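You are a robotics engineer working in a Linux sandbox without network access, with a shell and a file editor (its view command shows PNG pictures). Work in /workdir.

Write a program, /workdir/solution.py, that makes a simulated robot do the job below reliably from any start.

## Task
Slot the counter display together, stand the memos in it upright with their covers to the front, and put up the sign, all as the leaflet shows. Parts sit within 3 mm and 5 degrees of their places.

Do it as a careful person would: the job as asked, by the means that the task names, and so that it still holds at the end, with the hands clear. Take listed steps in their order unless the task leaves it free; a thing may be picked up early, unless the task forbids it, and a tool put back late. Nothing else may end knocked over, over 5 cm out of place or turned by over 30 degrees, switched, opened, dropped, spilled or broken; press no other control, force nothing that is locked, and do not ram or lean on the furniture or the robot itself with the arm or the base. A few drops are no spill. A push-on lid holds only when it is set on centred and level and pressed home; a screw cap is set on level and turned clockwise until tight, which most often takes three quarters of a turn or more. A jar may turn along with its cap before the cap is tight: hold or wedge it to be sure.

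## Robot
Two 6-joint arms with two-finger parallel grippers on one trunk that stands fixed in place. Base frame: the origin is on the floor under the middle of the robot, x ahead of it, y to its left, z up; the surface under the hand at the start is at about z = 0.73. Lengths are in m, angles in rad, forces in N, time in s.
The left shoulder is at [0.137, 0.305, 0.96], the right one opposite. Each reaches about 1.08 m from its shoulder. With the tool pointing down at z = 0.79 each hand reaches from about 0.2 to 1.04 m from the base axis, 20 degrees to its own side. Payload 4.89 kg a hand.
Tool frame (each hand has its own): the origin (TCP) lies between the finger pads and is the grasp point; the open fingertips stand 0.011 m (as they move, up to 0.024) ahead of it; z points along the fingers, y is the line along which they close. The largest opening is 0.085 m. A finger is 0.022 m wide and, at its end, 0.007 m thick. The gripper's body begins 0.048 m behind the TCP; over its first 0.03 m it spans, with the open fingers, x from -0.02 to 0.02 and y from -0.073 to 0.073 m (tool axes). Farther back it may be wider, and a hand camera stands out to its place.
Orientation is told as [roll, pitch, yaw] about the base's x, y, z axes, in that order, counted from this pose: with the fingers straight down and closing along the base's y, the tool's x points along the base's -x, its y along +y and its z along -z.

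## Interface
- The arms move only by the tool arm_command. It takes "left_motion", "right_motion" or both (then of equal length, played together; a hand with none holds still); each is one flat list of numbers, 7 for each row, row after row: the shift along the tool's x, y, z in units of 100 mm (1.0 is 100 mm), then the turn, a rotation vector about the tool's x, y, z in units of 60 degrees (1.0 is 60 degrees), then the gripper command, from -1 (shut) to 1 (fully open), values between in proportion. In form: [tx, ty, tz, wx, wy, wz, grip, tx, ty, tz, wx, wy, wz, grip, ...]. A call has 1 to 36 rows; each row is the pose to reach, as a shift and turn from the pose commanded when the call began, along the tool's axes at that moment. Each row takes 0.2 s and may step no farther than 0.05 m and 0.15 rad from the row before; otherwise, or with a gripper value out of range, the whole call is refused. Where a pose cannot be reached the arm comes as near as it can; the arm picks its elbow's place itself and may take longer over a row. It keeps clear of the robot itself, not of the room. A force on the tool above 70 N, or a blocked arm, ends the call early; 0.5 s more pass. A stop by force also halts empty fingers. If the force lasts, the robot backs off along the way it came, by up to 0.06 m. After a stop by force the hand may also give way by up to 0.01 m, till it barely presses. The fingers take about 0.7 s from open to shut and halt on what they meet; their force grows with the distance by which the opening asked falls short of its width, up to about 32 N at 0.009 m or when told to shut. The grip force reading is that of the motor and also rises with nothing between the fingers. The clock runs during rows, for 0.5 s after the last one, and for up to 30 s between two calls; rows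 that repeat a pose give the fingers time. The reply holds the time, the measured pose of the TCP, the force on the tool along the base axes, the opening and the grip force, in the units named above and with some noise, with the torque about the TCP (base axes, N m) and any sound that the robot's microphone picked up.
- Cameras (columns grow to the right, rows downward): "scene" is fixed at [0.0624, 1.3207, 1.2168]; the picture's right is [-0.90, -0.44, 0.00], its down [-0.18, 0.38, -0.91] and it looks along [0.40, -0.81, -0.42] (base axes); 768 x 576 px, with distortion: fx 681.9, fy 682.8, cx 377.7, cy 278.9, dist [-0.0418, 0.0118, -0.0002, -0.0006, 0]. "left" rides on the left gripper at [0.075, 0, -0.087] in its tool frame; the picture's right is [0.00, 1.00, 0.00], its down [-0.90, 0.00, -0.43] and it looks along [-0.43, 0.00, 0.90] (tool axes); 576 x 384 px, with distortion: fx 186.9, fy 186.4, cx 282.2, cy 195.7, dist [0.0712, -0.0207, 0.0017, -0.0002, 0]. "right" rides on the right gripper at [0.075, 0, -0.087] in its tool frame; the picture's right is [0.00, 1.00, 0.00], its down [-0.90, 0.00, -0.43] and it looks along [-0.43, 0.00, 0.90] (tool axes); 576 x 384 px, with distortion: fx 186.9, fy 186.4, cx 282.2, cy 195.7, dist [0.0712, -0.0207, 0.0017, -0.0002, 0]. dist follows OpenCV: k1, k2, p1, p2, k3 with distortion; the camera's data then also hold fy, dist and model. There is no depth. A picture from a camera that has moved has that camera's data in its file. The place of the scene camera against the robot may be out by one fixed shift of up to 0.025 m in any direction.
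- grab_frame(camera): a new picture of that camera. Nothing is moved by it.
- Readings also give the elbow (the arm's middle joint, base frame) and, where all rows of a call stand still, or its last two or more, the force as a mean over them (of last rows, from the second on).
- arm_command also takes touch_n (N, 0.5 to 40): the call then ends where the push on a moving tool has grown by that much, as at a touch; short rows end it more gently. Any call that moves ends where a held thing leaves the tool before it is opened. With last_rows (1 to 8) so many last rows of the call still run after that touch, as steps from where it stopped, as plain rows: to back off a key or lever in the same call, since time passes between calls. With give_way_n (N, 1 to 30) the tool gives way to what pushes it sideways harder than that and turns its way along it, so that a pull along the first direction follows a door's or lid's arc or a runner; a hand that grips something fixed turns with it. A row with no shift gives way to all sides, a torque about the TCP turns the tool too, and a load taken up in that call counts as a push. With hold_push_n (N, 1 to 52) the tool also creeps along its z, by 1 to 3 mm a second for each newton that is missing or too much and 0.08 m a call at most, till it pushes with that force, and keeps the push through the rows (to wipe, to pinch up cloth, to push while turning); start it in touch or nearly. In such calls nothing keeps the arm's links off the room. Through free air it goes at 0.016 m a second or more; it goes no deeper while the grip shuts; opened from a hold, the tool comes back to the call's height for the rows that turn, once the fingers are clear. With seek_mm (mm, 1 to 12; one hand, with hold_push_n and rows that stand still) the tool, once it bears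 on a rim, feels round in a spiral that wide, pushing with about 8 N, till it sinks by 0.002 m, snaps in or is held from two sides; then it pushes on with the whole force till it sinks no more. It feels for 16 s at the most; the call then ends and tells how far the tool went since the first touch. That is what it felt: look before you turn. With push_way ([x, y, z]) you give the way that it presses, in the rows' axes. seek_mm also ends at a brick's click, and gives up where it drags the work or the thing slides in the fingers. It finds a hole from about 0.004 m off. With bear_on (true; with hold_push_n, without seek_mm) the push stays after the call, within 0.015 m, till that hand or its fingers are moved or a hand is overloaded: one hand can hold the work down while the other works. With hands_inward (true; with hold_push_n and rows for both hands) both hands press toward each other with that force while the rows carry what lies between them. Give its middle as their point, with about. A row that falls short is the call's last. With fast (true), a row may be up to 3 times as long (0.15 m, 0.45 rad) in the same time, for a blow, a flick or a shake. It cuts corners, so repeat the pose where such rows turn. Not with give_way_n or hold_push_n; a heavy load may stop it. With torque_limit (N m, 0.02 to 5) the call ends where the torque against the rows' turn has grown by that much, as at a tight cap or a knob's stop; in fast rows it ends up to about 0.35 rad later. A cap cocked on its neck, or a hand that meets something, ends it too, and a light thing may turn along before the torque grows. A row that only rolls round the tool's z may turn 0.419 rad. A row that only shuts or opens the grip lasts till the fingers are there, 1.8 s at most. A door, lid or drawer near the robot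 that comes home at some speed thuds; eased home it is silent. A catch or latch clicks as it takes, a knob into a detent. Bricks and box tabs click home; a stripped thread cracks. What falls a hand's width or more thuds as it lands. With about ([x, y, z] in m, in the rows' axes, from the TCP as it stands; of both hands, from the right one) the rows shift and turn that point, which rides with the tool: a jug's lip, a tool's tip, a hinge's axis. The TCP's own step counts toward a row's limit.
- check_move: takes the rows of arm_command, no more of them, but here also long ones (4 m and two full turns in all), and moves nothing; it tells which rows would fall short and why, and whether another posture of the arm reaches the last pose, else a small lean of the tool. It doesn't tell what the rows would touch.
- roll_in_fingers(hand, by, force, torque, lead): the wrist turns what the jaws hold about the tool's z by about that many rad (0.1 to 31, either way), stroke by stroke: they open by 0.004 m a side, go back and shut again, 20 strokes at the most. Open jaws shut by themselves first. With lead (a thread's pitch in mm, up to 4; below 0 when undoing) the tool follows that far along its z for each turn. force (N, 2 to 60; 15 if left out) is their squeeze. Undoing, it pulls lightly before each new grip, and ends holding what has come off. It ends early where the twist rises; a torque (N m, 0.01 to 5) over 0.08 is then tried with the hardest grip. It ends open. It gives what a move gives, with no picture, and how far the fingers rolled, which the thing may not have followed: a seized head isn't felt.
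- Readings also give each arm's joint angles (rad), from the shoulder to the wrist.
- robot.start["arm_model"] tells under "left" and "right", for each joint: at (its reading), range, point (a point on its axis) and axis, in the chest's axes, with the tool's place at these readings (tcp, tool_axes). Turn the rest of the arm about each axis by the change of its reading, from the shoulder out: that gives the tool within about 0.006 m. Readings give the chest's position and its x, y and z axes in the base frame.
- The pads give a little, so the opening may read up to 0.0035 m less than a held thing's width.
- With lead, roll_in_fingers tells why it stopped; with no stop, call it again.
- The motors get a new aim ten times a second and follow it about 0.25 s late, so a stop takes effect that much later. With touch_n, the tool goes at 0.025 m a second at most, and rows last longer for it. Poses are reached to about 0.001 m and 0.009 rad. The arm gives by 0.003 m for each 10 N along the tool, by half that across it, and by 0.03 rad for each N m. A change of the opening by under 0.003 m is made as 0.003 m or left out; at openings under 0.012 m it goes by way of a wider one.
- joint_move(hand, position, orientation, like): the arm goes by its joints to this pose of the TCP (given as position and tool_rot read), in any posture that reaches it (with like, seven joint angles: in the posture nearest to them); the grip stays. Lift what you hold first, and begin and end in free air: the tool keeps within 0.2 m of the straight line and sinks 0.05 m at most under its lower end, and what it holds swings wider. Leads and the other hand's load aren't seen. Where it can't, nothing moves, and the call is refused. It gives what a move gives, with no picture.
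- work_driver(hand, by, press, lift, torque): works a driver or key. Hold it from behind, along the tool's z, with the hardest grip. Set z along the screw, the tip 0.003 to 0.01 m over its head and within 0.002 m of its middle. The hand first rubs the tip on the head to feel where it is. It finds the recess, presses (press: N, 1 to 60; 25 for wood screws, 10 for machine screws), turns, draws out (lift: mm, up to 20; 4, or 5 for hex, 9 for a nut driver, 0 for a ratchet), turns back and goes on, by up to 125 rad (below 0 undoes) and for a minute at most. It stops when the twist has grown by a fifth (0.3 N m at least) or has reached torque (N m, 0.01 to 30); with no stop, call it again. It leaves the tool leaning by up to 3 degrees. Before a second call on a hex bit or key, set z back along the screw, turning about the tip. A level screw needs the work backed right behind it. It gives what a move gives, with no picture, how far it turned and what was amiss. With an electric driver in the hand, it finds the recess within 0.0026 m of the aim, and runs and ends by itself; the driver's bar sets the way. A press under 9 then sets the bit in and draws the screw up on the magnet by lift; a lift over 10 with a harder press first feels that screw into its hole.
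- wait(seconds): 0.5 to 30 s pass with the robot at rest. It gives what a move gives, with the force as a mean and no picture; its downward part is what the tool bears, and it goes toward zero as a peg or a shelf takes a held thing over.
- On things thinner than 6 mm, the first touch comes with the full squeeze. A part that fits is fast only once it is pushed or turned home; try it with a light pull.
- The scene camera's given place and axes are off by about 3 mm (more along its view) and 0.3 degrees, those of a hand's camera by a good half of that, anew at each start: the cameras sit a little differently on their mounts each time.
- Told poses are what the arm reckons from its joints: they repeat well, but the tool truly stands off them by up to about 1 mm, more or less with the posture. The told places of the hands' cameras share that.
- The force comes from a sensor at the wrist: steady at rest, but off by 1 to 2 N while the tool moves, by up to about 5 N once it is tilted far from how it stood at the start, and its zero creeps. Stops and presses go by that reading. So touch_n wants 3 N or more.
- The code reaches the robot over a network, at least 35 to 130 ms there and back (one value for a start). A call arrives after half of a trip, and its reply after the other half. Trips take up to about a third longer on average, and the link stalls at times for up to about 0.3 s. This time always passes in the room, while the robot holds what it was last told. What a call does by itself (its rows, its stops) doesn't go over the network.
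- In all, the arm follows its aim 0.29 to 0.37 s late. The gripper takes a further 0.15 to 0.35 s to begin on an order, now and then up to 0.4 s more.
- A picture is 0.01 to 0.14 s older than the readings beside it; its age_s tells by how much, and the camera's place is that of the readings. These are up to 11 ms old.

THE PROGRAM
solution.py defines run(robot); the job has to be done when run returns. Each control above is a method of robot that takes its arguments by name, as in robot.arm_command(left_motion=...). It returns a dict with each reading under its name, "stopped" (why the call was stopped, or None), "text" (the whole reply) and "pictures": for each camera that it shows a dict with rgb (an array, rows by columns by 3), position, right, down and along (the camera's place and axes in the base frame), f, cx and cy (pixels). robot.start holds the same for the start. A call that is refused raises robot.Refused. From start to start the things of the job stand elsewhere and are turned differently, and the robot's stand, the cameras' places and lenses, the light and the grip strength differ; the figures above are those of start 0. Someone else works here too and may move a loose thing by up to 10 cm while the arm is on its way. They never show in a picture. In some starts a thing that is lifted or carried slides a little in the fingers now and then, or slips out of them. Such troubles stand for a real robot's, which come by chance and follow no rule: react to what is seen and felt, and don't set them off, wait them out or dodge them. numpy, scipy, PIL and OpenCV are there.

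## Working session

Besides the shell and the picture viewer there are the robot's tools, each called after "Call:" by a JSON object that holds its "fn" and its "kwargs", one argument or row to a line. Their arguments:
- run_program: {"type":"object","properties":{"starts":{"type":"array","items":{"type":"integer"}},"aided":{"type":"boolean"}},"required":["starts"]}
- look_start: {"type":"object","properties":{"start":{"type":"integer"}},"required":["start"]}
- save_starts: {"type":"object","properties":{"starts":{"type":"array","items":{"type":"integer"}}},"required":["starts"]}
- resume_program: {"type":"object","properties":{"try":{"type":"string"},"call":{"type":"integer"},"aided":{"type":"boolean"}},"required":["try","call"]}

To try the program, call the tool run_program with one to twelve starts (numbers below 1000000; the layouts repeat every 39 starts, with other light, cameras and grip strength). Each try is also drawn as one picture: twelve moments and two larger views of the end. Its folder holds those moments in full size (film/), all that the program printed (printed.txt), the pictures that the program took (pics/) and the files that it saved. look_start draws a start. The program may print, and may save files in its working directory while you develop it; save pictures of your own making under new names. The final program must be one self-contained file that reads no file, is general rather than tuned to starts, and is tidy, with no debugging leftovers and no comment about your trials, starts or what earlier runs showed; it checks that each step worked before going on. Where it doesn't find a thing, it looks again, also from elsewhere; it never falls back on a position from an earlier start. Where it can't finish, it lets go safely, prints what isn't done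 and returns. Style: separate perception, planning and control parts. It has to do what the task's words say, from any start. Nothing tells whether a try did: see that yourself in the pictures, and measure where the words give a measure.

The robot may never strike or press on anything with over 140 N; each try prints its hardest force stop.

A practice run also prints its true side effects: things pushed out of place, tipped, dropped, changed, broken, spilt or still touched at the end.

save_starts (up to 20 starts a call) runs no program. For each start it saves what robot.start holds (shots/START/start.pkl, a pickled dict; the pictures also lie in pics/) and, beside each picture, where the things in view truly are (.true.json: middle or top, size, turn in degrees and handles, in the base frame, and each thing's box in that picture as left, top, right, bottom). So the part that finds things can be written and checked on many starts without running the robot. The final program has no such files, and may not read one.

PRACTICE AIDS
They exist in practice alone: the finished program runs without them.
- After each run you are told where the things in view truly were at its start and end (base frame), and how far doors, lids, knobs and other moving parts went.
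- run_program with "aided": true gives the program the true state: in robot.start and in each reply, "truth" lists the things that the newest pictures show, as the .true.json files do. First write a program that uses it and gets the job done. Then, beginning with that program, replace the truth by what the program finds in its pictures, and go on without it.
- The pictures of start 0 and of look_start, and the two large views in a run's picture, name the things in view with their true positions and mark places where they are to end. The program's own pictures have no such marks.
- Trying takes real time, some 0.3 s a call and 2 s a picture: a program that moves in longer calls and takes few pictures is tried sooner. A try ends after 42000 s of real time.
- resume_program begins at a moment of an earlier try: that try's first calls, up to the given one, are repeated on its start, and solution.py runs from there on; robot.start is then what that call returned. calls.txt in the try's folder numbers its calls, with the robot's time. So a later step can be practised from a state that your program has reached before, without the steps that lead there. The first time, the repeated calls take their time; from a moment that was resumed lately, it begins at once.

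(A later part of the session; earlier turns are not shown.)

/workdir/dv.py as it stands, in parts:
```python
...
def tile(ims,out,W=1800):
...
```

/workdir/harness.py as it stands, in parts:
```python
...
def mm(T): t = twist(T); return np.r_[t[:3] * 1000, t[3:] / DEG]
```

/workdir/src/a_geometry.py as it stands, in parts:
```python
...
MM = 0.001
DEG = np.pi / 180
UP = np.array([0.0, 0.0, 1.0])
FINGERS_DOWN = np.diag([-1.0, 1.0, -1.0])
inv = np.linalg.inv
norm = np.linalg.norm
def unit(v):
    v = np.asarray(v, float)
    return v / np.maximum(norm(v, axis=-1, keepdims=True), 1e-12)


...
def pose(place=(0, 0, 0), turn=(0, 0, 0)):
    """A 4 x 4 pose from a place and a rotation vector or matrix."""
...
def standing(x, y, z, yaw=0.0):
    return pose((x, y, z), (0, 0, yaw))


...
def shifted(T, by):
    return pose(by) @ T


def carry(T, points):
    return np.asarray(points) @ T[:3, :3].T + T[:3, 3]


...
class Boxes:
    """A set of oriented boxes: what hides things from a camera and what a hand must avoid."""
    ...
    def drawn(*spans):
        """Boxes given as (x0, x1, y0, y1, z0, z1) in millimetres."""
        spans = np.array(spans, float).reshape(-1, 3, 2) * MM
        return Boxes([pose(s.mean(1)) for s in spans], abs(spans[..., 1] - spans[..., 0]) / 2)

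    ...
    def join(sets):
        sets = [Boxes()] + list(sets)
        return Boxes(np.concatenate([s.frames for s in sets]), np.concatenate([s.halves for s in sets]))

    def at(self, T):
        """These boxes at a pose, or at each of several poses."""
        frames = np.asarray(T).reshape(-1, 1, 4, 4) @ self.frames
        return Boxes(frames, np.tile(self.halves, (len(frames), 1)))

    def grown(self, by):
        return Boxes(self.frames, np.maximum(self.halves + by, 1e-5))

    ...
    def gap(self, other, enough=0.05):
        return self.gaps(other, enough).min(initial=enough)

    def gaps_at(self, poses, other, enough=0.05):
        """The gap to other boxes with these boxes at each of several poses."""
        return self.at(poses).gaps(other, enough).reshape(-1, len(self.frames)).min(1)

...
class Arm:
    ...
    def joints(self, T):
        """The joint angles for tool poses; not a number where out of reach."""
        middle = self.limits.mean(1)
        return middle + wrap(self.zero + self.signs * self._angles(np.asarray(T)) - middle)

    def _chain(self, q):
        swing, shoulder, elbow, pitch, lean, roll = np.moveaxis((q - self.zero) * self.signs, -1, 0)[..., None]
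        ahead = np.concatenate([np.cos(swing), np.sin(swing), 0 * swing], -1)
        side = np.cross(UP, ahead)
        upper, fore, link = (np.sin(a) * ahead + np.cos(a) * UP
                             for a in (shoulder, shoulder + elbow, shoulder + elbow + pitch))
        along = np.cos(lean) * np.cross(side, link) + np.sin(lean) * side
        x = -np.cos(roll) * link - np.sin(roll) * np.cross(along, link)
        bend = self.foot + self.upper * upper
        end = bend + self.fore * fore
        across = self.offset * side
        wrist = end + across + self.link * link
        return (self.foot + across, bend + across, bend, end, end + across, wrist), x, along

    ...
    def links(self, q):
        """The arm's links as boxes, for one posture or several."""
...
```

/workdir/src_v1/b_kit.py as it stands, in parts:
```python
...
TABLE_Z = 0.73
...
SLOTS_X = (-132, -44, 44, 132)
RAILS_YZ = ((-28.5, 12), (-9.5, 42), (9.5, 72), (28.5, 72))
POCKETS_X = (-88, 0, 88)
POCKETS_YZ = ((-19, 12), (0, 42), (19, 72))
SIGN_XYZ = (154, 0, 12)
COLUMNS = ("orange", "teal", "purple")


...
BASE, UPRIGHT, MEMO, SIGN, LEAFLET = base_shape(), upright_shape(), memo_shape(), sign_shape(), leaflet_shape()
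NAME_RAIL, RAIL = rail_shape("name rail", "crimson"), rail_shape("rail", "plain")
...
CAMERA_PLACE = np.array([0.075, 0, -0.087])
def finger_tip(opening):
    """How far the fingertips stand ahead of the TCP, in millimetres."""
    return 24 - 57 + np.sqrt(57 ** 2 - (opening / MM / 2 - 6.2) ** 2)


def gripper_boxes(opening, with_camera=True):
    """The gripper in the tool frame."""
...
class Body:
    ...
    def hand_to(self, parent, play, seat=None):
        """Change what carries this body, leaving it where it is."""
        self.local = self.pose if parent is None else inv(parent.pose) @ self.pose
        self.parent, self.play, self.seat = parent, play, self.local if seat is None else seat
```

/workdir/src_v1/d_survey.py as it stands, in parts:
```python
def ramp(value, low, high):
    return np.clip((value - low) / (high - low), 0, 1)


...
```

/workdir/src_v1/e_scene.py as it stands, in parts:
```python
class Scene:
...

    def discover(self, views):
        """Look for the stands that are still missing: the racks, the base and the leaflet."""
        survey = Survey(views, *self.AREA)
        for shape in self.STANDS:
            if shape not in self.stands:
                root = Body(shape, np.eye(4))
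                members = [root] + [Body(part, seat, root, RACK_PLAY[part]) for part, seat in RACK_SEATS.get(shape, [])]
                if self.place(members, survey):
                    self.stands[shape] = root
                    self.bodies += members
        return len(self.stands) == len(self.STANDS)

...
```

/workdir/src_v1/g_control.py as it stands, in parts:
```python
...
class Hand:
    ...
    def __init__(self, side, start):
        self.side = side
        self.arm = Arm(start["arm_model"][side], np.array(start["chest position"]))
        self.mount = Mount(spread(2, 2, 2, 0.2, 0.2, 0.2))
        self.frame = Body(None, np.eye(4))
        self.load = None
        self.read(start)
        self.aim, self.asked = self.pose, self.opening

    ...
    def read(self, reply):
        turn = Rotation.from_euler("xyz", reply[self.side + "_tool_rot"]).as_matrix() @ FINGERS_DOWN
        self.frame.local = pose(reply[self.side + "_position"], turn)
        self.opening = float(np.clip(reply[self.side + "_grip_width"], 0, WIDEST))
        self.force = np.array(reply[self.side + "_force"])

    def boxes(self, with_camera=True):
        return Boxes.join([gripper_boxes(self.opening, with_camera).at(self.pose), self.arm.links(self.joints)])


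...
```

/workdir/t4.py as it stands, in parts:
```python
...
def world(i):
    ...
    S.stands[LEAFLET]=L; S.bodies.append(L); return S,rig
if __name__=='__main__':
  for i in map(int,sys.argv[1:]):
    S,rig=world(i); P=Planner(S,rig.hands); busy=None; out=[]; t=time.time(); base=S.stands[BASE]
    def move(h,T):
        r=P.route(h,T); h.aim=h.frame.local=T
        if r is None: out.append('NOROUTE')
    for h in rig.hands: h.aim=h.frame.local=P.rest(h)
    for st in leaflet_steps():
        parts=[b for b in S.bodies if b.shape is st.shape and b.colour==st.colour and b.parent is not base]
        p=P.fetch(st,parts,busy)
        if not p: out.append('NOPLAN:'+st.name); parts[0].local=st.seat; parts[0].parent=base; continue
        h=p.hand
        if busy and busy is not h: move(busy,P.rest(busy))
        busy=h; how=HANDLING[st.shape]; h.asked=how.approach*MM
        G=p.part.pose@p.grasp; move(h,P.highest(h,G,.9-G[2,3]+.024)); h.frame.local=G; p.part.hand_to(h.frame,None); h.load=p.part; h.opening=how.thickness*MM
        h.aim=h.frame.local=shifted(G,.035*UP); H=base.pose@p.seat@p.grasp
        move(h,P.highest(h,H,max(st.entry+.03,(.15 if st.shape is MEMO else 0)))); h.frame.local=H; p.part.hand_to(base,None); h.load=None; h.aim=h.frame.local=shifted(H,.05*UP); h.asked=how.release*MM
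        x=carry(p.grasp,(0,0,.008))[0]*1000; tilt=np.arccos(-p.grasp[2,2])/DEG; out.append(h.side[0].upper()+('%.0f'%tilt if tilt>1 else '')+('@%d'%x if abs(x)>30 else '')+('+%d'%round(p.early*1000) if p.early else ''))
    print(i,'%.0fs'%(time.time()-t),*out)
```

View /workdir/v/map.jpg

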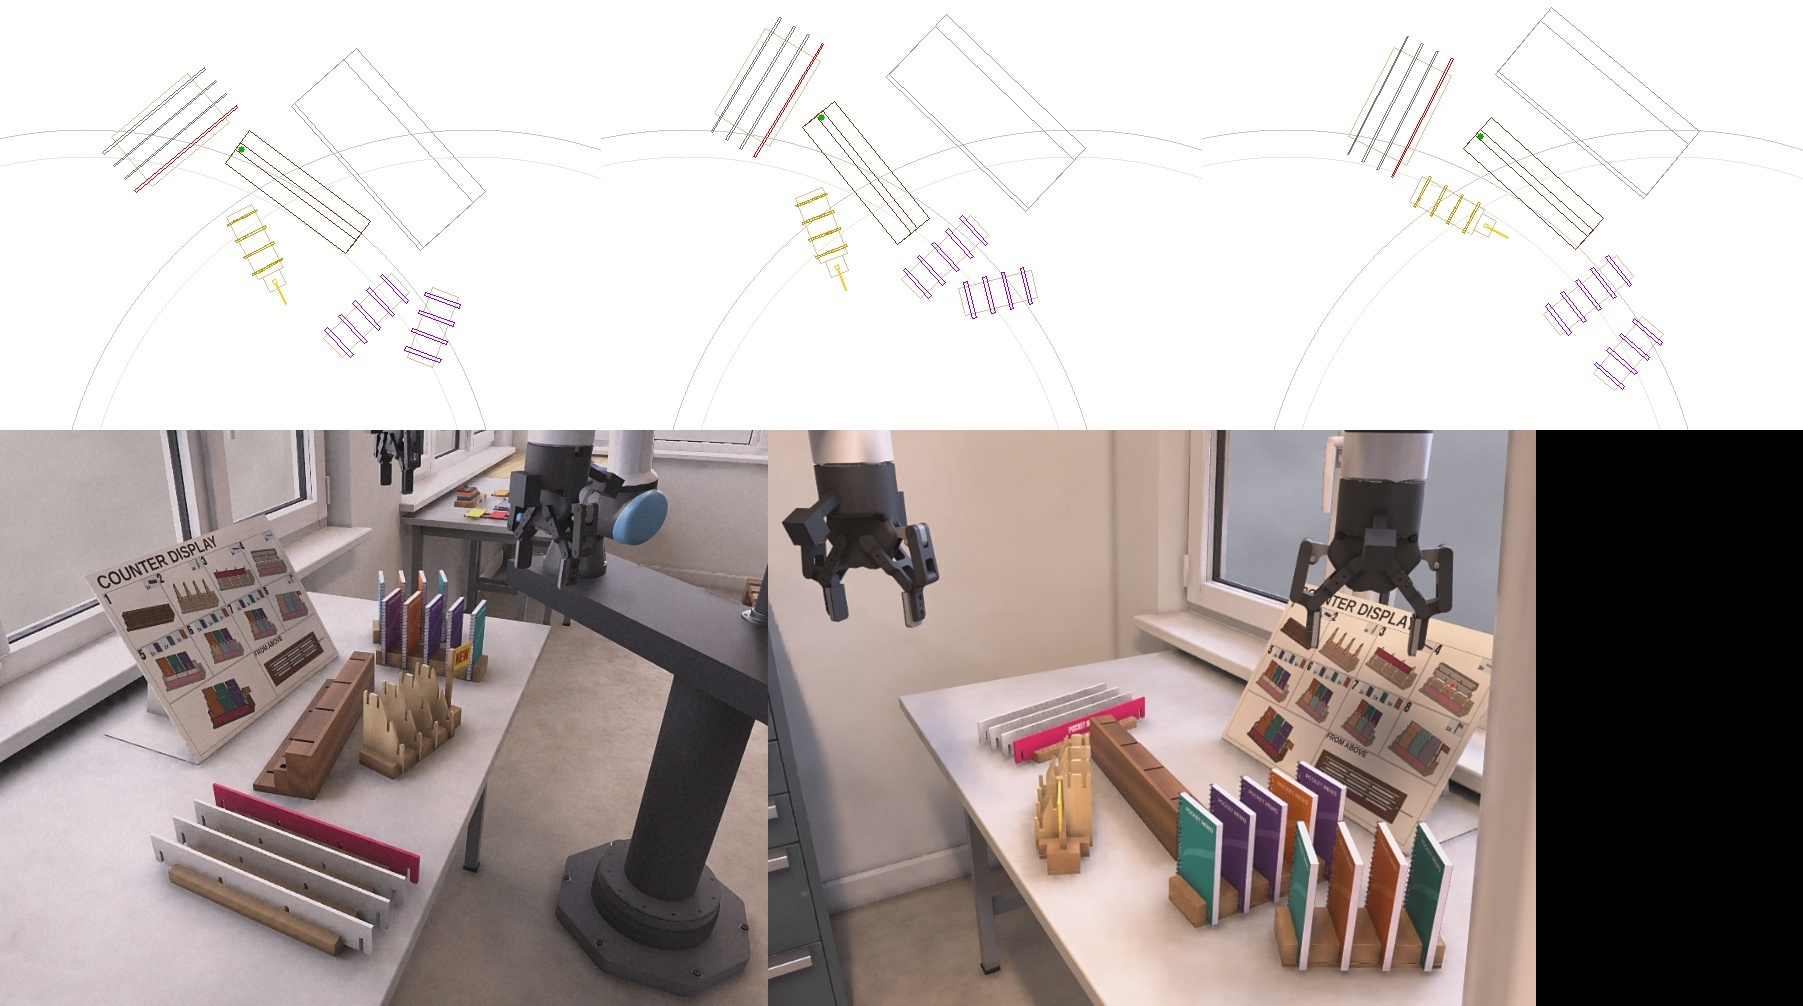

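```bash
cd /workdir && cat > src/f_planning.py <<'E'
# ======================================================================================
# Planning
# ======================================================================================

# How a kind of part is handled, in millimetres: the spots (x, top, thickness) where it may be held,
# how far the fingers reach down over it, their opening on the way in and on the way out, how far over
# its seat it may be let go, and the turns about the vertical with which it looks the same.
Handling = namedtuple("Handling", "spots overlaps approach release early turns")
RAIL_SPOTS = [(x, 40, 4) for x in (0, 11, -11, 22, -22, 66, -66, 77, -77, 88, -88, 99, -99, 110, -110)]
HANDLING = {
    BASE: Handling([(x, 72, 37) for x in (0, 15, -15)], (22,), 60, 60, 0, (0,)),
    UPRIGHT: Handling([(x, 106, 4) for x in (19, 10, 27)], (28, 20), 20, 16, 0, (0,)),
    NAME_RAIL: Handling(RAIL_SPOTS, (16, 12), 20, 14, 12, (0,)),
    RAIL: Handling(RAIL_SPOTS, (16, 12), 20, 14, 12, (0, np.pi)),
    MEMO: Handling([(x, 127, 8) for x in (0, 14, -12, 28, -22)], (22,), 24, 20, 0, (0,)),
    SIGN: Handling([(0, 122, 8), (22, 120, 2), (40, 120, 2)], (20, 14), 24, 20, 16, (0,)),
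}

Pick = namedtuple("Pick", "hand part grasp")
Setting = namedtuple("Setting", "seat early")


def pointing(place, yaw=0.0, tilt=0.0):
    """A tool pose with the fingers down, then tilted forward, then turned about the vertical."""
    return standing(*place, yaw) @ pose(turn=(0, -tilt, 0)) @ pose(turn=FINGERS_DOWN)


def raised(T, *heights):
    """A pose, or each of several, at these heights over where it is."""
    return np.array([shifted(T, height * UP) for height in heights])


def backed(T, *distances):
    """A tool pose, or each of several, drawn back along its fingers by these distances."""
    return np.array([T @ pose((0, 0, -distance)) for distance in distances])


@lru_cache(maxsize=None)
def grasps(shape):
    """Ways to hold a part by its faces from above: their costs, and the tool's poses in the part's frame."""
    how, costs, poses = HANDLING[shape], [], []
    for (x, z, thickness), overlap, tilt, flip in itertools.product(how.spots, how.overlaps, range(-52, 53, 4), (0, np.pi)):
        costs.append(abs(tilt) / 10 + abs(x - how.spots[0][0]) / 30 + (how.overlaps[0] - overlap) / 4)
        top = pointing((x * MM, TOP_STEP_Y * MM * (shape is BASE), z * MM), flip, tilt * DEG)
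        poses.append(top @ pose((0, 0, (overlap - finger_tip(thickness * MM)) * MM)))
    return np.array(costs), np.array(poses)


class Step:
    """One step of the leaflet: a kind of part and its seat in the base's frame.

    Entry is the height over its seat at which the part first meets the display as it then stands.
    """

    def __init__(self, name, shape, colour, seat, entry, display):
        self.name, self.shape, self.colour = name, shape, colour
        self.seat, self.entry, self.display = seat, entry, display
        self.part = None

    def release_heights(self, tools, obstacles, margin):
        """How far over these tool poses the part must be let go for the fingers to have room; else infinite."""
        how = HANDLING[self.shape]
        fingers = gripper_boxes(how.release * MM)
        clear, early = np.ones(len(tools), bool), np.full(len(tools), np.inf)
        for height in np.r_[np.linspace(self.entry + 0.012, 0.02, 4), np.arange(16, -1, -2) * MM]:
            clear[clear] = fingers.gaps_at(shifted(tools[clear], height * UP), obstacles, 2 * margin) > margin
            early[clear] = height
        return np.where(early <= how.early * MM, early, np.inf)

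    @cached_property
    def grasps(self):
        """Those grasps, with their costs, that leave the hand room at the seat."""
        costs, holds = grasps(self.shape)
        costs = costs + self.release_heights(self.seat @ holds, self.display, 0.0012) / 0.006
        return costs[costs < np.inf], holds[costs < np.inf]


def leaflet_steps():
    """The leaflet's steps in their order."""
    rows = [(f"upright {k + 1}", UPRIGHT, None, (x, 0, 4), 90, 68) for k, x in enumerate(SLOTS_X)]
    rows += [(f"rail {k}" if k else "name rail", RAIL if k else NAME_RAIL, None, (0, y, z), 0, 36)
             for k, (y, z) in enumerate(RAILS_YZ)]
    rows += [(f"{colour} memo of row {k + 1}", MEMO, colour, (x, y, z), 0, min(70, 112 - z))
             for k, (y, z) in enumerate(POCKETS_YZ) for x, colour in zip(POCKETS_X, COLUMNS)]
    rows += [("sign", SIGN, None, SIGN_XYZ, 0, 30)]
    steps, display = [], BASE.boxes
    for name, shape, colour, place, yaw, entry in rows:
        steps.append(Step(name, shape, colour, standing(*np.array(place) * MM, yaw * DEG), entry * MM, display))
        display = Boxes.join([display, shape.boxes.at(steps[-1].seat)])
    return steps


class Paths:
    """Reach, clearance and routes for the arms."""

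    RESTS = {"left": (0.34, 0.58, 1.16), "right": (0.36, -0.56, 1.16)}
    ROOM = Boxes.drawn((0, 1600, -1200, 1400, 600, 1000 * TABLE_Z), (-300, 170, -500, 500, 0, 900))

    def __init__(self, scene, hands):
        self.scene, self.hands = scene, hands

    def other(self, hand):
        return self.hands[hand is self.hands[0]]

    def rest(self, hand):
        return pointing(self.RESTS[hand.side])

    def obstacles(self, hand, without=(), beside=None):
        """What a hand must avoid while the other one is at a given pose, or else at rest."""
        other = self.other(hand)
        beside = self.rest(other) if beside is None else beside
        return Boxes.join([self.scene.obstacles(without), other.tool(loaded=False).at(beside).grown(0.008),
                           other.arm.links(other.arm.joints(beside)).grown(0.008)])

    @staticmethod
    def strain(hand, poses):
        """How awkward a way through poses (the first axis) is for an arm; infinite if it is out of reach."""
        q, limits = hand.arm.joints(poses), hand.arm.limits
        spare, elbow = np.minimum(q - limits[:, 0], limits[:, 1] - q).min((0, -1)), q[..., 2].min(0)
        lean = abs(hand.arm.lean(q)).max(0)
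        possible = (spare > 0.06) & (elbow > 0.14) & (lean < 1.2) & (np.ptp(q[..., 5], axis=0) < 1)
        cost = 6 * ramp(elbow, 0.7, -0.3) + 8 * ramp(elbow, 0.28, 0.14) + 3 * ramp(spare, 0.3, 0.06) + ramp(lean, 0.8, 1.2)
        return np.where(possible, cost, np.inf)

    def is_clear(self, hand, poses, tool, obstacles, margin):
        return (tool.at(poses).gap(Boxes.join([obstacles, self.ROOM]), 2 * margin) > margin
                and hand.arm.links(hand.arm.joints(poses)).gap(obstacles, 0.02) > 0.008)

    def highest(self, hand, T, height):
        """The pose raised by as much of the height as the arm can reach."""
        while height > 0 and self.strain(hand, raised(T, height)) > 8:
            height -= 0.004
        return shifted(T, max(height, 0) * UP)

    def ladder(self, hand, T, tool, obstacles):
        """Postures that rise from a pose through free room, drawing in where the arm is too short."""
        rungs = [T]
        while rungs[-1][2, 3] < 1.25:
            inward = unit((hand.arm.foot - rungs[-1][:3, 3]) * (1, 1, 0))
            steps = (shifted(rungs[-1], 0.012 * UP + pull * inward) for pull in np.arange(0, 0.04, 0.003))
            rung = next((T for T in steps if self.strain(hand, T[None]) < 11), None)
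            if rung is None or not self.is_clear(hand, rung, tool, obstacles, 0.0003):
                break
            rungs.append(rung)
        return list(hand.arm.joints(np.array(rungs)))

    def route(self, hand, goal):
        """Joint postures that lead a hand, with its load, to a pose through free room; or None."""
        tool, obstacles = hand.tool(), self.obstacles(hand, [hand.load], self.other(hand).pose)
        up, down = self.ladder(hand, hand.aim, tool, obstacles), self.ladder(hand, goal, tool, obstacles)
        overhead = Boxes.join([obstacles, self.ROOM.at(pose((0, 0, self.scene.skyline() - TABLE_Z - 0.015)))])
        middle = hand.arm.tool((up[0] + down[0]) / 2)[:3, 3] - hand.arm.foot
        inside = hand.arm.foot + 0.5 * unit(middle * (1, 1, 0)) + (1.2 - hand.arm.foot[2]) * UP
        detour = hand.arm.joints(pointing(inside))

        def is_free(postures, boxes, margin):
            ways = [np.linspace(a, b, int(abs(b - a) @ (1.0, 0.9, 0.5, 0.3, 0.3, 0.15) / 0.015) + 2)
                    for a, b in zip(postures, postures[1:])]
            poses = hand.arm.tool(np.concatenate(ways))
            return (tool.at(poses).gap(Boxes.join([boxes, self.ROOM]), 2 * margin) > margin
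                    and self.is_clear(hand, poses, tool, obstacles, 0.001))

        for boxes, margin in ((overhead, 0.03), (obstacles, 0.03), (obstacles, 0.012), (obstacles, 0.004)):
            free = [[k for k, q in enumerate(rungs) if is_free([q, q], boxes, margin)] for rungs in (up, down)]
            pairs = sorted(itertools.product(*(sorted(set(ks[::4] + ks[-1:])) for ks in free)), key=sum)
            for by_detour, (i, j) in itertools.product((False, True), pairs):
                between = [np.r_[detour[:5], q[5]] for q in (up[i], down[j])] if by_detour else []
                if is_free([up[i], *between, down[j]], boxes, margin):
                    return up[1:i + 1] + between + down[j::-1]
        return None

    def viewpoint(self, target, toward, distance):
        """A hand and a tool pose whose camera sees a point from about the given direction; or None."""
        options = []
        hands = [hand for hand in self.hands if hand.load] or self.hands
        for hand, blend, roll in itertools.product(hands, np.arange(0, 1.01, 0.125), np.arange(0, 360, 30) * DEG):
            easy = unit(UP + unit((hand.arm.foot - target) * (1, 1, 0)))
            back = unit((1 - blend) * unit(toward) + blend * easy)
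            turn = Rotation.align_vectors([back], [UP])[0].as_matrix()
            T = pose(target + distance * back, turn) @ pointing((0, 0, 0), roll) @ pose(-CAMERA_PLACE)
            cost = 4 * blend + self.strain(hand, T[None]) + 1.5 * hand.resting
            if cost < 10:
                options.append((cost + 0.3 * abs(hand.arm.joints(T) - hand.joints)[5], hand, T))
        for _, hand, T in sorted(options, key=lambda option: option[0]):
            if self.is_clear(hand, T, hand.tool(), self.obstacles(hand, [hand.load]), 0.035):
                return hand, T
        return None


class Planner(Paths):
    """Chooses where the base stands, and which hand holds which part in what way."""

    HANDOVER = 9.0
    HOPELESS = 40.0
    LIFT = 0.036

    def seat_strain(self, hand, step, base_poses, holds):
        return self.strain(hand, raised(base_poses @ step.seat @ holds, 0, step.entry + 0.008))

    def can_take(self, pick):
        way_in = raised(pick.part.pose @ pick.grasp, 0, 0.5 * self.LIFT, self.LIFT)
        fingers = gripper_boxes(HANDLING[pick.part.shape].approach * MM)
        return self.is_clear(pick.hand, way_in, fingers, self.obstacles(pick.hand, [pick.part]), 0.0015)

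    def setting(self, pick, step, margin=0.0003):
        """How a part that is held like this goes to the step's seat; None if it cannot."""
        base, options = self.scene.stands[BASE].pose, []
        for turn in HANDLING[step.shape].turns:
            seat = step.seat @ standing(0, 0, 0, turn)
            home, obstacles = base @ seat @ pick.grasp, self.obstacles(pick.hand, [pick.part])
            early = step.release_heights(home[None], obstacles, margin)[0]
            way = raised(home, min(early, step.entry), step.entry + 0.008)
            cost = self.strain(pick.hand, way) + early / 0.006
            if cost < np.inf and self.is_clear(pick.hand, way, gripper_boxes(0.008), obstacles, margin):
                options.append((cost, Setting(seat, early)))
        return min(options, key=lambda option: option[0])[1] if options else None

    def fetch(self, step, parts):
        """The best way to take one of these parts so that it gets to the step's seat; or None."""
        base, options = self.scene.stands[BASE].pose, []
        for part, hand in itertools.product(parts, self.hands):
            habit = 1.5 * hand.resting - abs(part.seat[1, 3]) / 0.05
            costs, holds = step.grasps
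            costs = costs + self.seat_strain(hand, step, base, holds)
            ways = [(costs, standing(0, 0, 0, turn) @ holds, True) for turn in HANDLING[step.shape].turns]
            costs, holds = grasps(step.shape)
            for costs, holds, direct in ways + [(costs + self.HANDOVER, holds, False)]:
                costs = costs + habit + self.strain(hand, raised(part.pose @ holds, 0, self.LIFT))
                options += [(costs[k], Pick(hand, part, holds[k]), direct) for k in np.nonzero(costs < np.inf)[0]]
        meetings = 0
        for _, pick, direct in sorted(options, key=lambda option: option[0]):
            if (direct or meetings < 12) and self.can_take(pick):
                meetings += not direct
                if self.setting(pick, step, 0.0012) if direct else self.meeting(pick, step):
                    return pick
        return None

    def meeting(self, pick, step):
        """Where a hand holds out its part, and how the other one takes it for the step's seat; or None."""
        giver, taker, shape = pick.hand, self.other(pick.hand), pick.part.shape
        fingers = gripper_boxes(HANDLING[shape].approach * MM)
        costs, holds = step.grasps
        costs = np.tile(costs + self.seat_strain(taker, step, self.scene.stands[BASE].pose, holds), len(HANDLING[shape].turns))
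        holds = np.concatenate([standing(0, 0, 0, turn) @ holds for turn in HANDLING[shape].turns])
        gaps = fingers.gaps_at(backed(holds, 0, 0.025, 0.05), fingers.at(backed(pick.grasp, 0, 0.025, 0.05)))
        costs = np.where(gaps.reshape(3, -1).min(0) > 0.024, costs, np.inf)
        places = itertools.product((0.55, 0.65, 0.75), np.arange(-0.2, 0.31, 0.1), (1.0, 1.06))
        middle = pose(-shape.boxes.corners().mean(0))
        poses = np.array([pose(place, turn) @ middle for place in places for turn in HELD_OUT])
        effort = self.strain(giver, backed(poses @ pick.grasp, 0, 0.05)) + 2 * (1 - poses[:, 2, 2])
        things = self.scene.obstacles([pick.part])
        for k in np.argsort(costs)[:min(8, (costs < np.inf).sum())]:
            taking = Pick(taker, pick.part, holds[k])
            if not self.setting(taking, step, 0.0012):
                continue
            total = effort + self.strain(taker, backed(poses @ holds[k], 0, 0.05))
            total += norm(poses[:, :2, 3] - self.scene.stands[BASE].pose[:2, 3], axis=1) / 0.2
            for T in poses[np.argsort(total)[:min(60, (total < np.inf).sum())]]:
                giving = backed(T @ pick.grasp, 0, 0.05)
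                beside = Boxes.join([things, giver.arm.links(giver.arm.joints(giving)).grown(0.03)])
                if (self.is_clear(giver, giving, Boxes.join([fingers, shape.boxes.at(inv(pick.grasp))]), things, 0.04)
                        and self.is_clear(taker, backed(T @ holds[k], 0, 0.05), fingers, beside, 0.01)):
                    return giving[0], taking
        return None

    def effort(self, steps, base_poses):
        """How hard the steps would be with the base at each of these poses."""
        parts, squares = self.scene.unused(), 0
        for step in steps:
            part = next((p for p in parts if (p.shape, p.colour) == (step.shape, step.colour)), None)
            parts = [p for p in parts if p is not part]
            least = np.full(len(base_poses), self.HOPELESS if part else 0.0)
            for hand in self.hands if part else ():
                costs, holds = step.grasps
                takes = [self.strain(hand, raised(part.pose @ standing(0, 0, 0, turn) @ holds, 0, self.LIFT))
                         for turn in HANDLING[step.shape].turns]
                costs = costs + np.minimum(np.min(takes, 0), self.HANDOVER)
                some = np.argsort(costs)[np.unique(np.geomspace(1, len(costs), 150).astype(int)) - 1]
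                seating = self.seat_strain(hand, step, base_poses[:, None], holds[some])
                least = np.minimum(least, (costs[some] + seating).min(1))
            squares = squares + least ** 2
        return np.sqrt(squares)

    def base_move(self, steps):
        """A grasp of the base and a pose near by where the steps are easier to reach; None if it stands well."""
        base, random = self.scene.stands[BASE], np.random.default_rng(0)
        group = self.scene.group(base)
        bulk = Boxes.join(b.boxes for b in group).at(inv(base.pose))
        others, table = self.scene.obstacles(group), self.scene.footprint()
        room = bulk.at(base.pose).gap(others) - 0.001

        def along(moves, share):
            return np.array([base.pose @ standing(x, y, 0, yaw) for x, y, yaw in share * moves]).reshape(-1, 4, 4)

        def rated(moves):
            for share, margin in ((1, 0.016), (0.5, 0.008), (0.25, 0.008), (0.75, 0.008)):
                moves = moves[bulk.gaps_at(along(moves, share), others, 0.02) > min(margin, room)]
            corners = [BASE.boxes.at(T).corners()[:8, :2].tolist() for T in along(moves, 1)]
            moves = moves[[all(cv2.pointPolygonTest(table, p, True) > -0.002 for p in ps) for ps in corners]][:150]
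            size = np.maximum(norm(moves[:, :2], axis=1) / 0.045, abs(moves[:, 2]) / (25 * DEG))
            return list(zip(self.effort(steps, along(moves, 1)) + 2.5 + size + 4 * (size > 1), map(tuple, moves)))

        as_it_is = self.effort(steps, base.pose[None])[0]
        if as_it_is < 9:
            return None
        scale, best = np.array([0.06, 0.06, 25 * DEG]), [(as_it_is, (0, 0, 0))]
        for shrink in (1, 0.5, 0.25, 0.12):
            seeds = np.array([move for _, move in best[:6]])
            best = sorted(best + rated(random.choice(seeds, 1500) + shrink * scale * random.normal(size=(1500, 3))))
        costs, holds = grasps(BASE)
        note('base move', as_it_is, best[0][0], np.array(best[0][1]) / [MM, MM, DEG])
        for effort, move in best[:40]:
            if effort >= as_it_is:
                break
            way = np.concatenate([along(np.array([move]), share) for share in (0, 0.33, 0.67, 1)])
            tools = np.concatenate([way, raised(way[[0, -1]], self.LIFT)[0]])[:, None] @ holds
            options = [(cost, hand, k) for hand in self.hands
                       for k, cost in enumerate(costs + self.strain(hand, tools)) if cost < 12]
            for _, hand, k in sorted(options, key=lambda option: option[0]):
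                pick, fingers = Pick(hand, base, holds[k]), gripper_boxes(HANDLING[BASE].approach * MM)
                if self.can_take(pick) and self.is_clear(hand, tools[:, k], fingers, self.obstacles(hand, group), 0.004):
                    return pick, way[-1]
        return None


HELD_OUT = [Rotation.from_euler("xyz", angles, degrees=True).as_matrix()
            for angles in itertools.product((0, -45, 45), (0, -25, 25, -50, 50), range(0, 360, 20))]


E
python3 - <<'E'
p='/workdir/src/a_geometry.py'; s=open(p).read()
s=s.replace('''    def _chain(self, q):''','''    def lean(self, q):
        """How far the tool leans out of the arm's plane. The wrist is singular at a right angle."""
        return q[..., 4] - self.zero[4]

    def _chain(self, q):''')
s=s.replace('''        return self.at(poses).gaps(other, enough).reshape(-1, len(self.frames)).min(1)''','''        return self.at(poses).gaps(other, enough).reshape(-1, len(self.frames)).min(1, initial=enough)''')
open(p,'w').write(s)
p='/workdir/src/b_kit.py'; s=open(p).read()
s=s.replace('''SIGN_XYZ = (154, 0, 12)
''','''SIGN_XYZ = (154, 0, 12)
TOP_STEP_Y = 25.8
''')
open(p,'w').write(s)
p='/workdir/src/e_scene.py'; s=open(p).read()
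s=s.replace('''    def discover(self, views):''','''    def unused(self):
        """The parts that are not yet in the display."""
        return [b for b in self.bodies if b not in self.stands.values() and b.parent is not self.stands[BASE]]

    def skyline(self):
        """The height of the tallest thing of the kit that stands on the table."""
        stands = [root for root in self.stands.values() if root.shape is not LEAFLET]
        return max([b.boxes.corners()[:, 2].max() for root in stands for b in self.group(root)], default=TABLE_Z)

    def footprint(self):
        """The outline round all stands, inside which there is sure to be table."""
        corners = np.concatenate([root.boxes.corners() for root in self.stands.values()])
        return cv2.convexHull(corners[:, :2].astype(np.float32))

    def discover(self, views):''')
open(p,'w').write(s)
p='/workdir/src/g_control.py'; s=open(p).read()
s=s.replace('''        self.load = None
        self.read(start)''','''        self.load, self.resting = None, True
        self.read(start)''')
s=s.replace('''    def boxes(self, with_camera=True):
        return Boxes.join([gripper_boxes(self.opening, with_camera).at(self.pose), self.arm.links(self.joints)])
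''','''    def tool(self, loaded=True):
        """The gripper, with what it holds, in the tool frame."""
        load = [self.load.shape.boxes.at(self.load.local)] if loaded and self.load else []
        return Boxes.join([gripper_boxes(max(self.opening, self.asked)), *load])

    def boxes(self):
        return Boxes.join([gripper_boxes(self.opening).at(self.pose), self.arm.links(self.joints)])
''')
open(p,'w').write(s)
p='/workdir/t4.py'; s=open(p).read()
s=s[:s.index("if __name__")]+'''if __name__=='__main__':
  note=lambda *a: None
  import dv; dv.note=note
  for i in map(int,sys.argv[1:]):
    S,rig=world(i); P=Planner(S,rig.hands); out=[]; t=time.time(); base=S.stands[BASE]; steps=leaflet_steps()
    def put(h,T): h.aim=h.frame.local=T
    def move(h,T,rest=False):
        o=P.other(h)
        if not rest and not o.resting and not o.load: move(o,P.rest(o),True)
        if P.route(h,T) is None: out.append('NOROUTE')
        put(h,T); h.resting=rest
    for h in rig.hands: put(h,P.rest(h))
    m=P.base_move(steps)
    if m: out.append('[%s%d %d %d %d]'%(m[0].hand.side[0],np.arccos(-m[0].grasp[2,2])/DEG,*mm(inv(base.pose)@m[1])[[0,1,5]])); base.local=m[1]
    for st in steps:
        parts=[b for b in S.unused() if b.shape is st.shape and b.colour==st.colour]
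        p=P.fetch(st,parts)
        if not p: out.append('NOPLAN:'+st.name); parts[0].local=st.seat; parts[0].parent=base; continue
        h=p.hand; how=HANDLING[st.shape]; h.opening=h.asked=how.approach*MM
        G=p.part.pose@p.grasp; move(h,P.highest(h,G,.08)); put(h,G); p.part.hand_to(h.frame,None); h.load=p.part; h.opening=.006; h.asked=0
        put(h,shifted(G,.036*UP)); se=P.setting(p,st); tag=''
        def desc(p): x=carry(p.grasp,(0,0,.008))[0]*1000; tilt=np.arccos(-p.grasp[2,2])/DEG; return p.hand.side[0].upper()+('%.0f'%tilt if tilt>1 else '')+('@%d'%x if abs(x)>30 else '')
        if not se:
            T,q=P.meeting(p,st); move(h,T); tag=desc(p)+'>'; k=q.hand; k.opening=k.asked=how.approach*MM; move(k,backed(p.part.pose@q.grasp,.05)[0]); put(k,p.part.pose@q.grasp)
            p.part.hand_to(k.frame,None); k.load,h.load=p.part,None; k.opening=.006; k.asked=0; h.opening=h.asked=how.approach*MM; put(h,backed(T,.05)[0]); p=q; h=k; se=P.setting(p,st)
        H=base.pose@se.seat@p.grasp
        move(h,P.highest(h,H,st.entry+.04)); put(h,H); p.part.hand_to(base,None); h.load=None; put(h,P.highest(h,H,.05)); h.opening=h.asked=how.release*MM
        e=min(h.arm.joints(T)[2] for T in raised(H,0,st.entry+.008))
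        out.append(tag+desc(p)+('+%d'%round(se.early*1000) if se.early else '')+('!%.2f'%e if e<.28 else ''))
    print(i,'%.0fs'%(time.time()-t),*out,flush=True)
'''
open(p,'w').write(s)
E
(python3 t4.py 1 6 7 12 15 16 17 > o1.txt 2>&1 &  python3 t4.py 24 25 29 32 34 36 0 > o2.txt 2>&1; wait; cat o1.txt o2.txt)
```

```text
1 13s [r3 -32 27 -4] L L L L4 L4+2 L12+2 L20 L24+10 R R R16 R R R16 R R R12 L12
6 9s [l0 2 -41 -24] L L L L20 L24+4 L28+4 L32 L24@-67+10 L L L4 L L L12 L L L16 L12
7 18s L24 L20 R R L20+4 L32+4 L48 L44@-109>R+12 R20 R R R20 R4 R R20 R4 R R
12 11s [r0 3 -41 22] L4 L12 R R L20+4 L20+4 L28 L24+10 R R R R R R R8 R R R
15 12s [l0 -28 10 16] L L L4 L8 L16@-65+4 L32+4 L36 L24@-78+10 R R16 R32 R R16 R36 R R12 L8 L16+8
16 12s [l0 -28 33 21] L L L L L4+2 L20+4 L12 L16+10 L L L L L L L L L L
17 10s [r0 -60 48 -55] L L R8 R24 L24+4 L28+4 L32 L24+10 L R R R R R4 R R R8 R4
24 11s [r0 22 -37 12] L24 R R R L16+4 L20+4 L20 L20+10 R8 R R R12 R R R12 R R R
25 9s [r3 6 -38 21] L L12 R R L16@-65+4 L20@-65+4 L28@-65 L24@-100+10 L L12 R R16 R R R24 R4 R R
29 12s [r0 6 -37 -8] L16 L8 L4 L L20@-65+4 L24@-65+4 L32@-65 L24@-78+10 L L L R12 R R R12 R R R
32 12s [r0 -9 26 15] R R R R R36@-76+10 L32+4 L32 L24+10 R R R R R R R R R R
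34 15s L48 R R R L20@-76>R12+2 L24@-76+4 L40 L40+10 R12 R R R12 R R R16 R R R
36 11s L36 R R R L4@-76+2 L32+4 L32 L4@-109+12 L20 L4 L R12 R R R12 R R R
0 6s L L4 L L L+2 L+2 L L+12 L L L L L L L L L L
```

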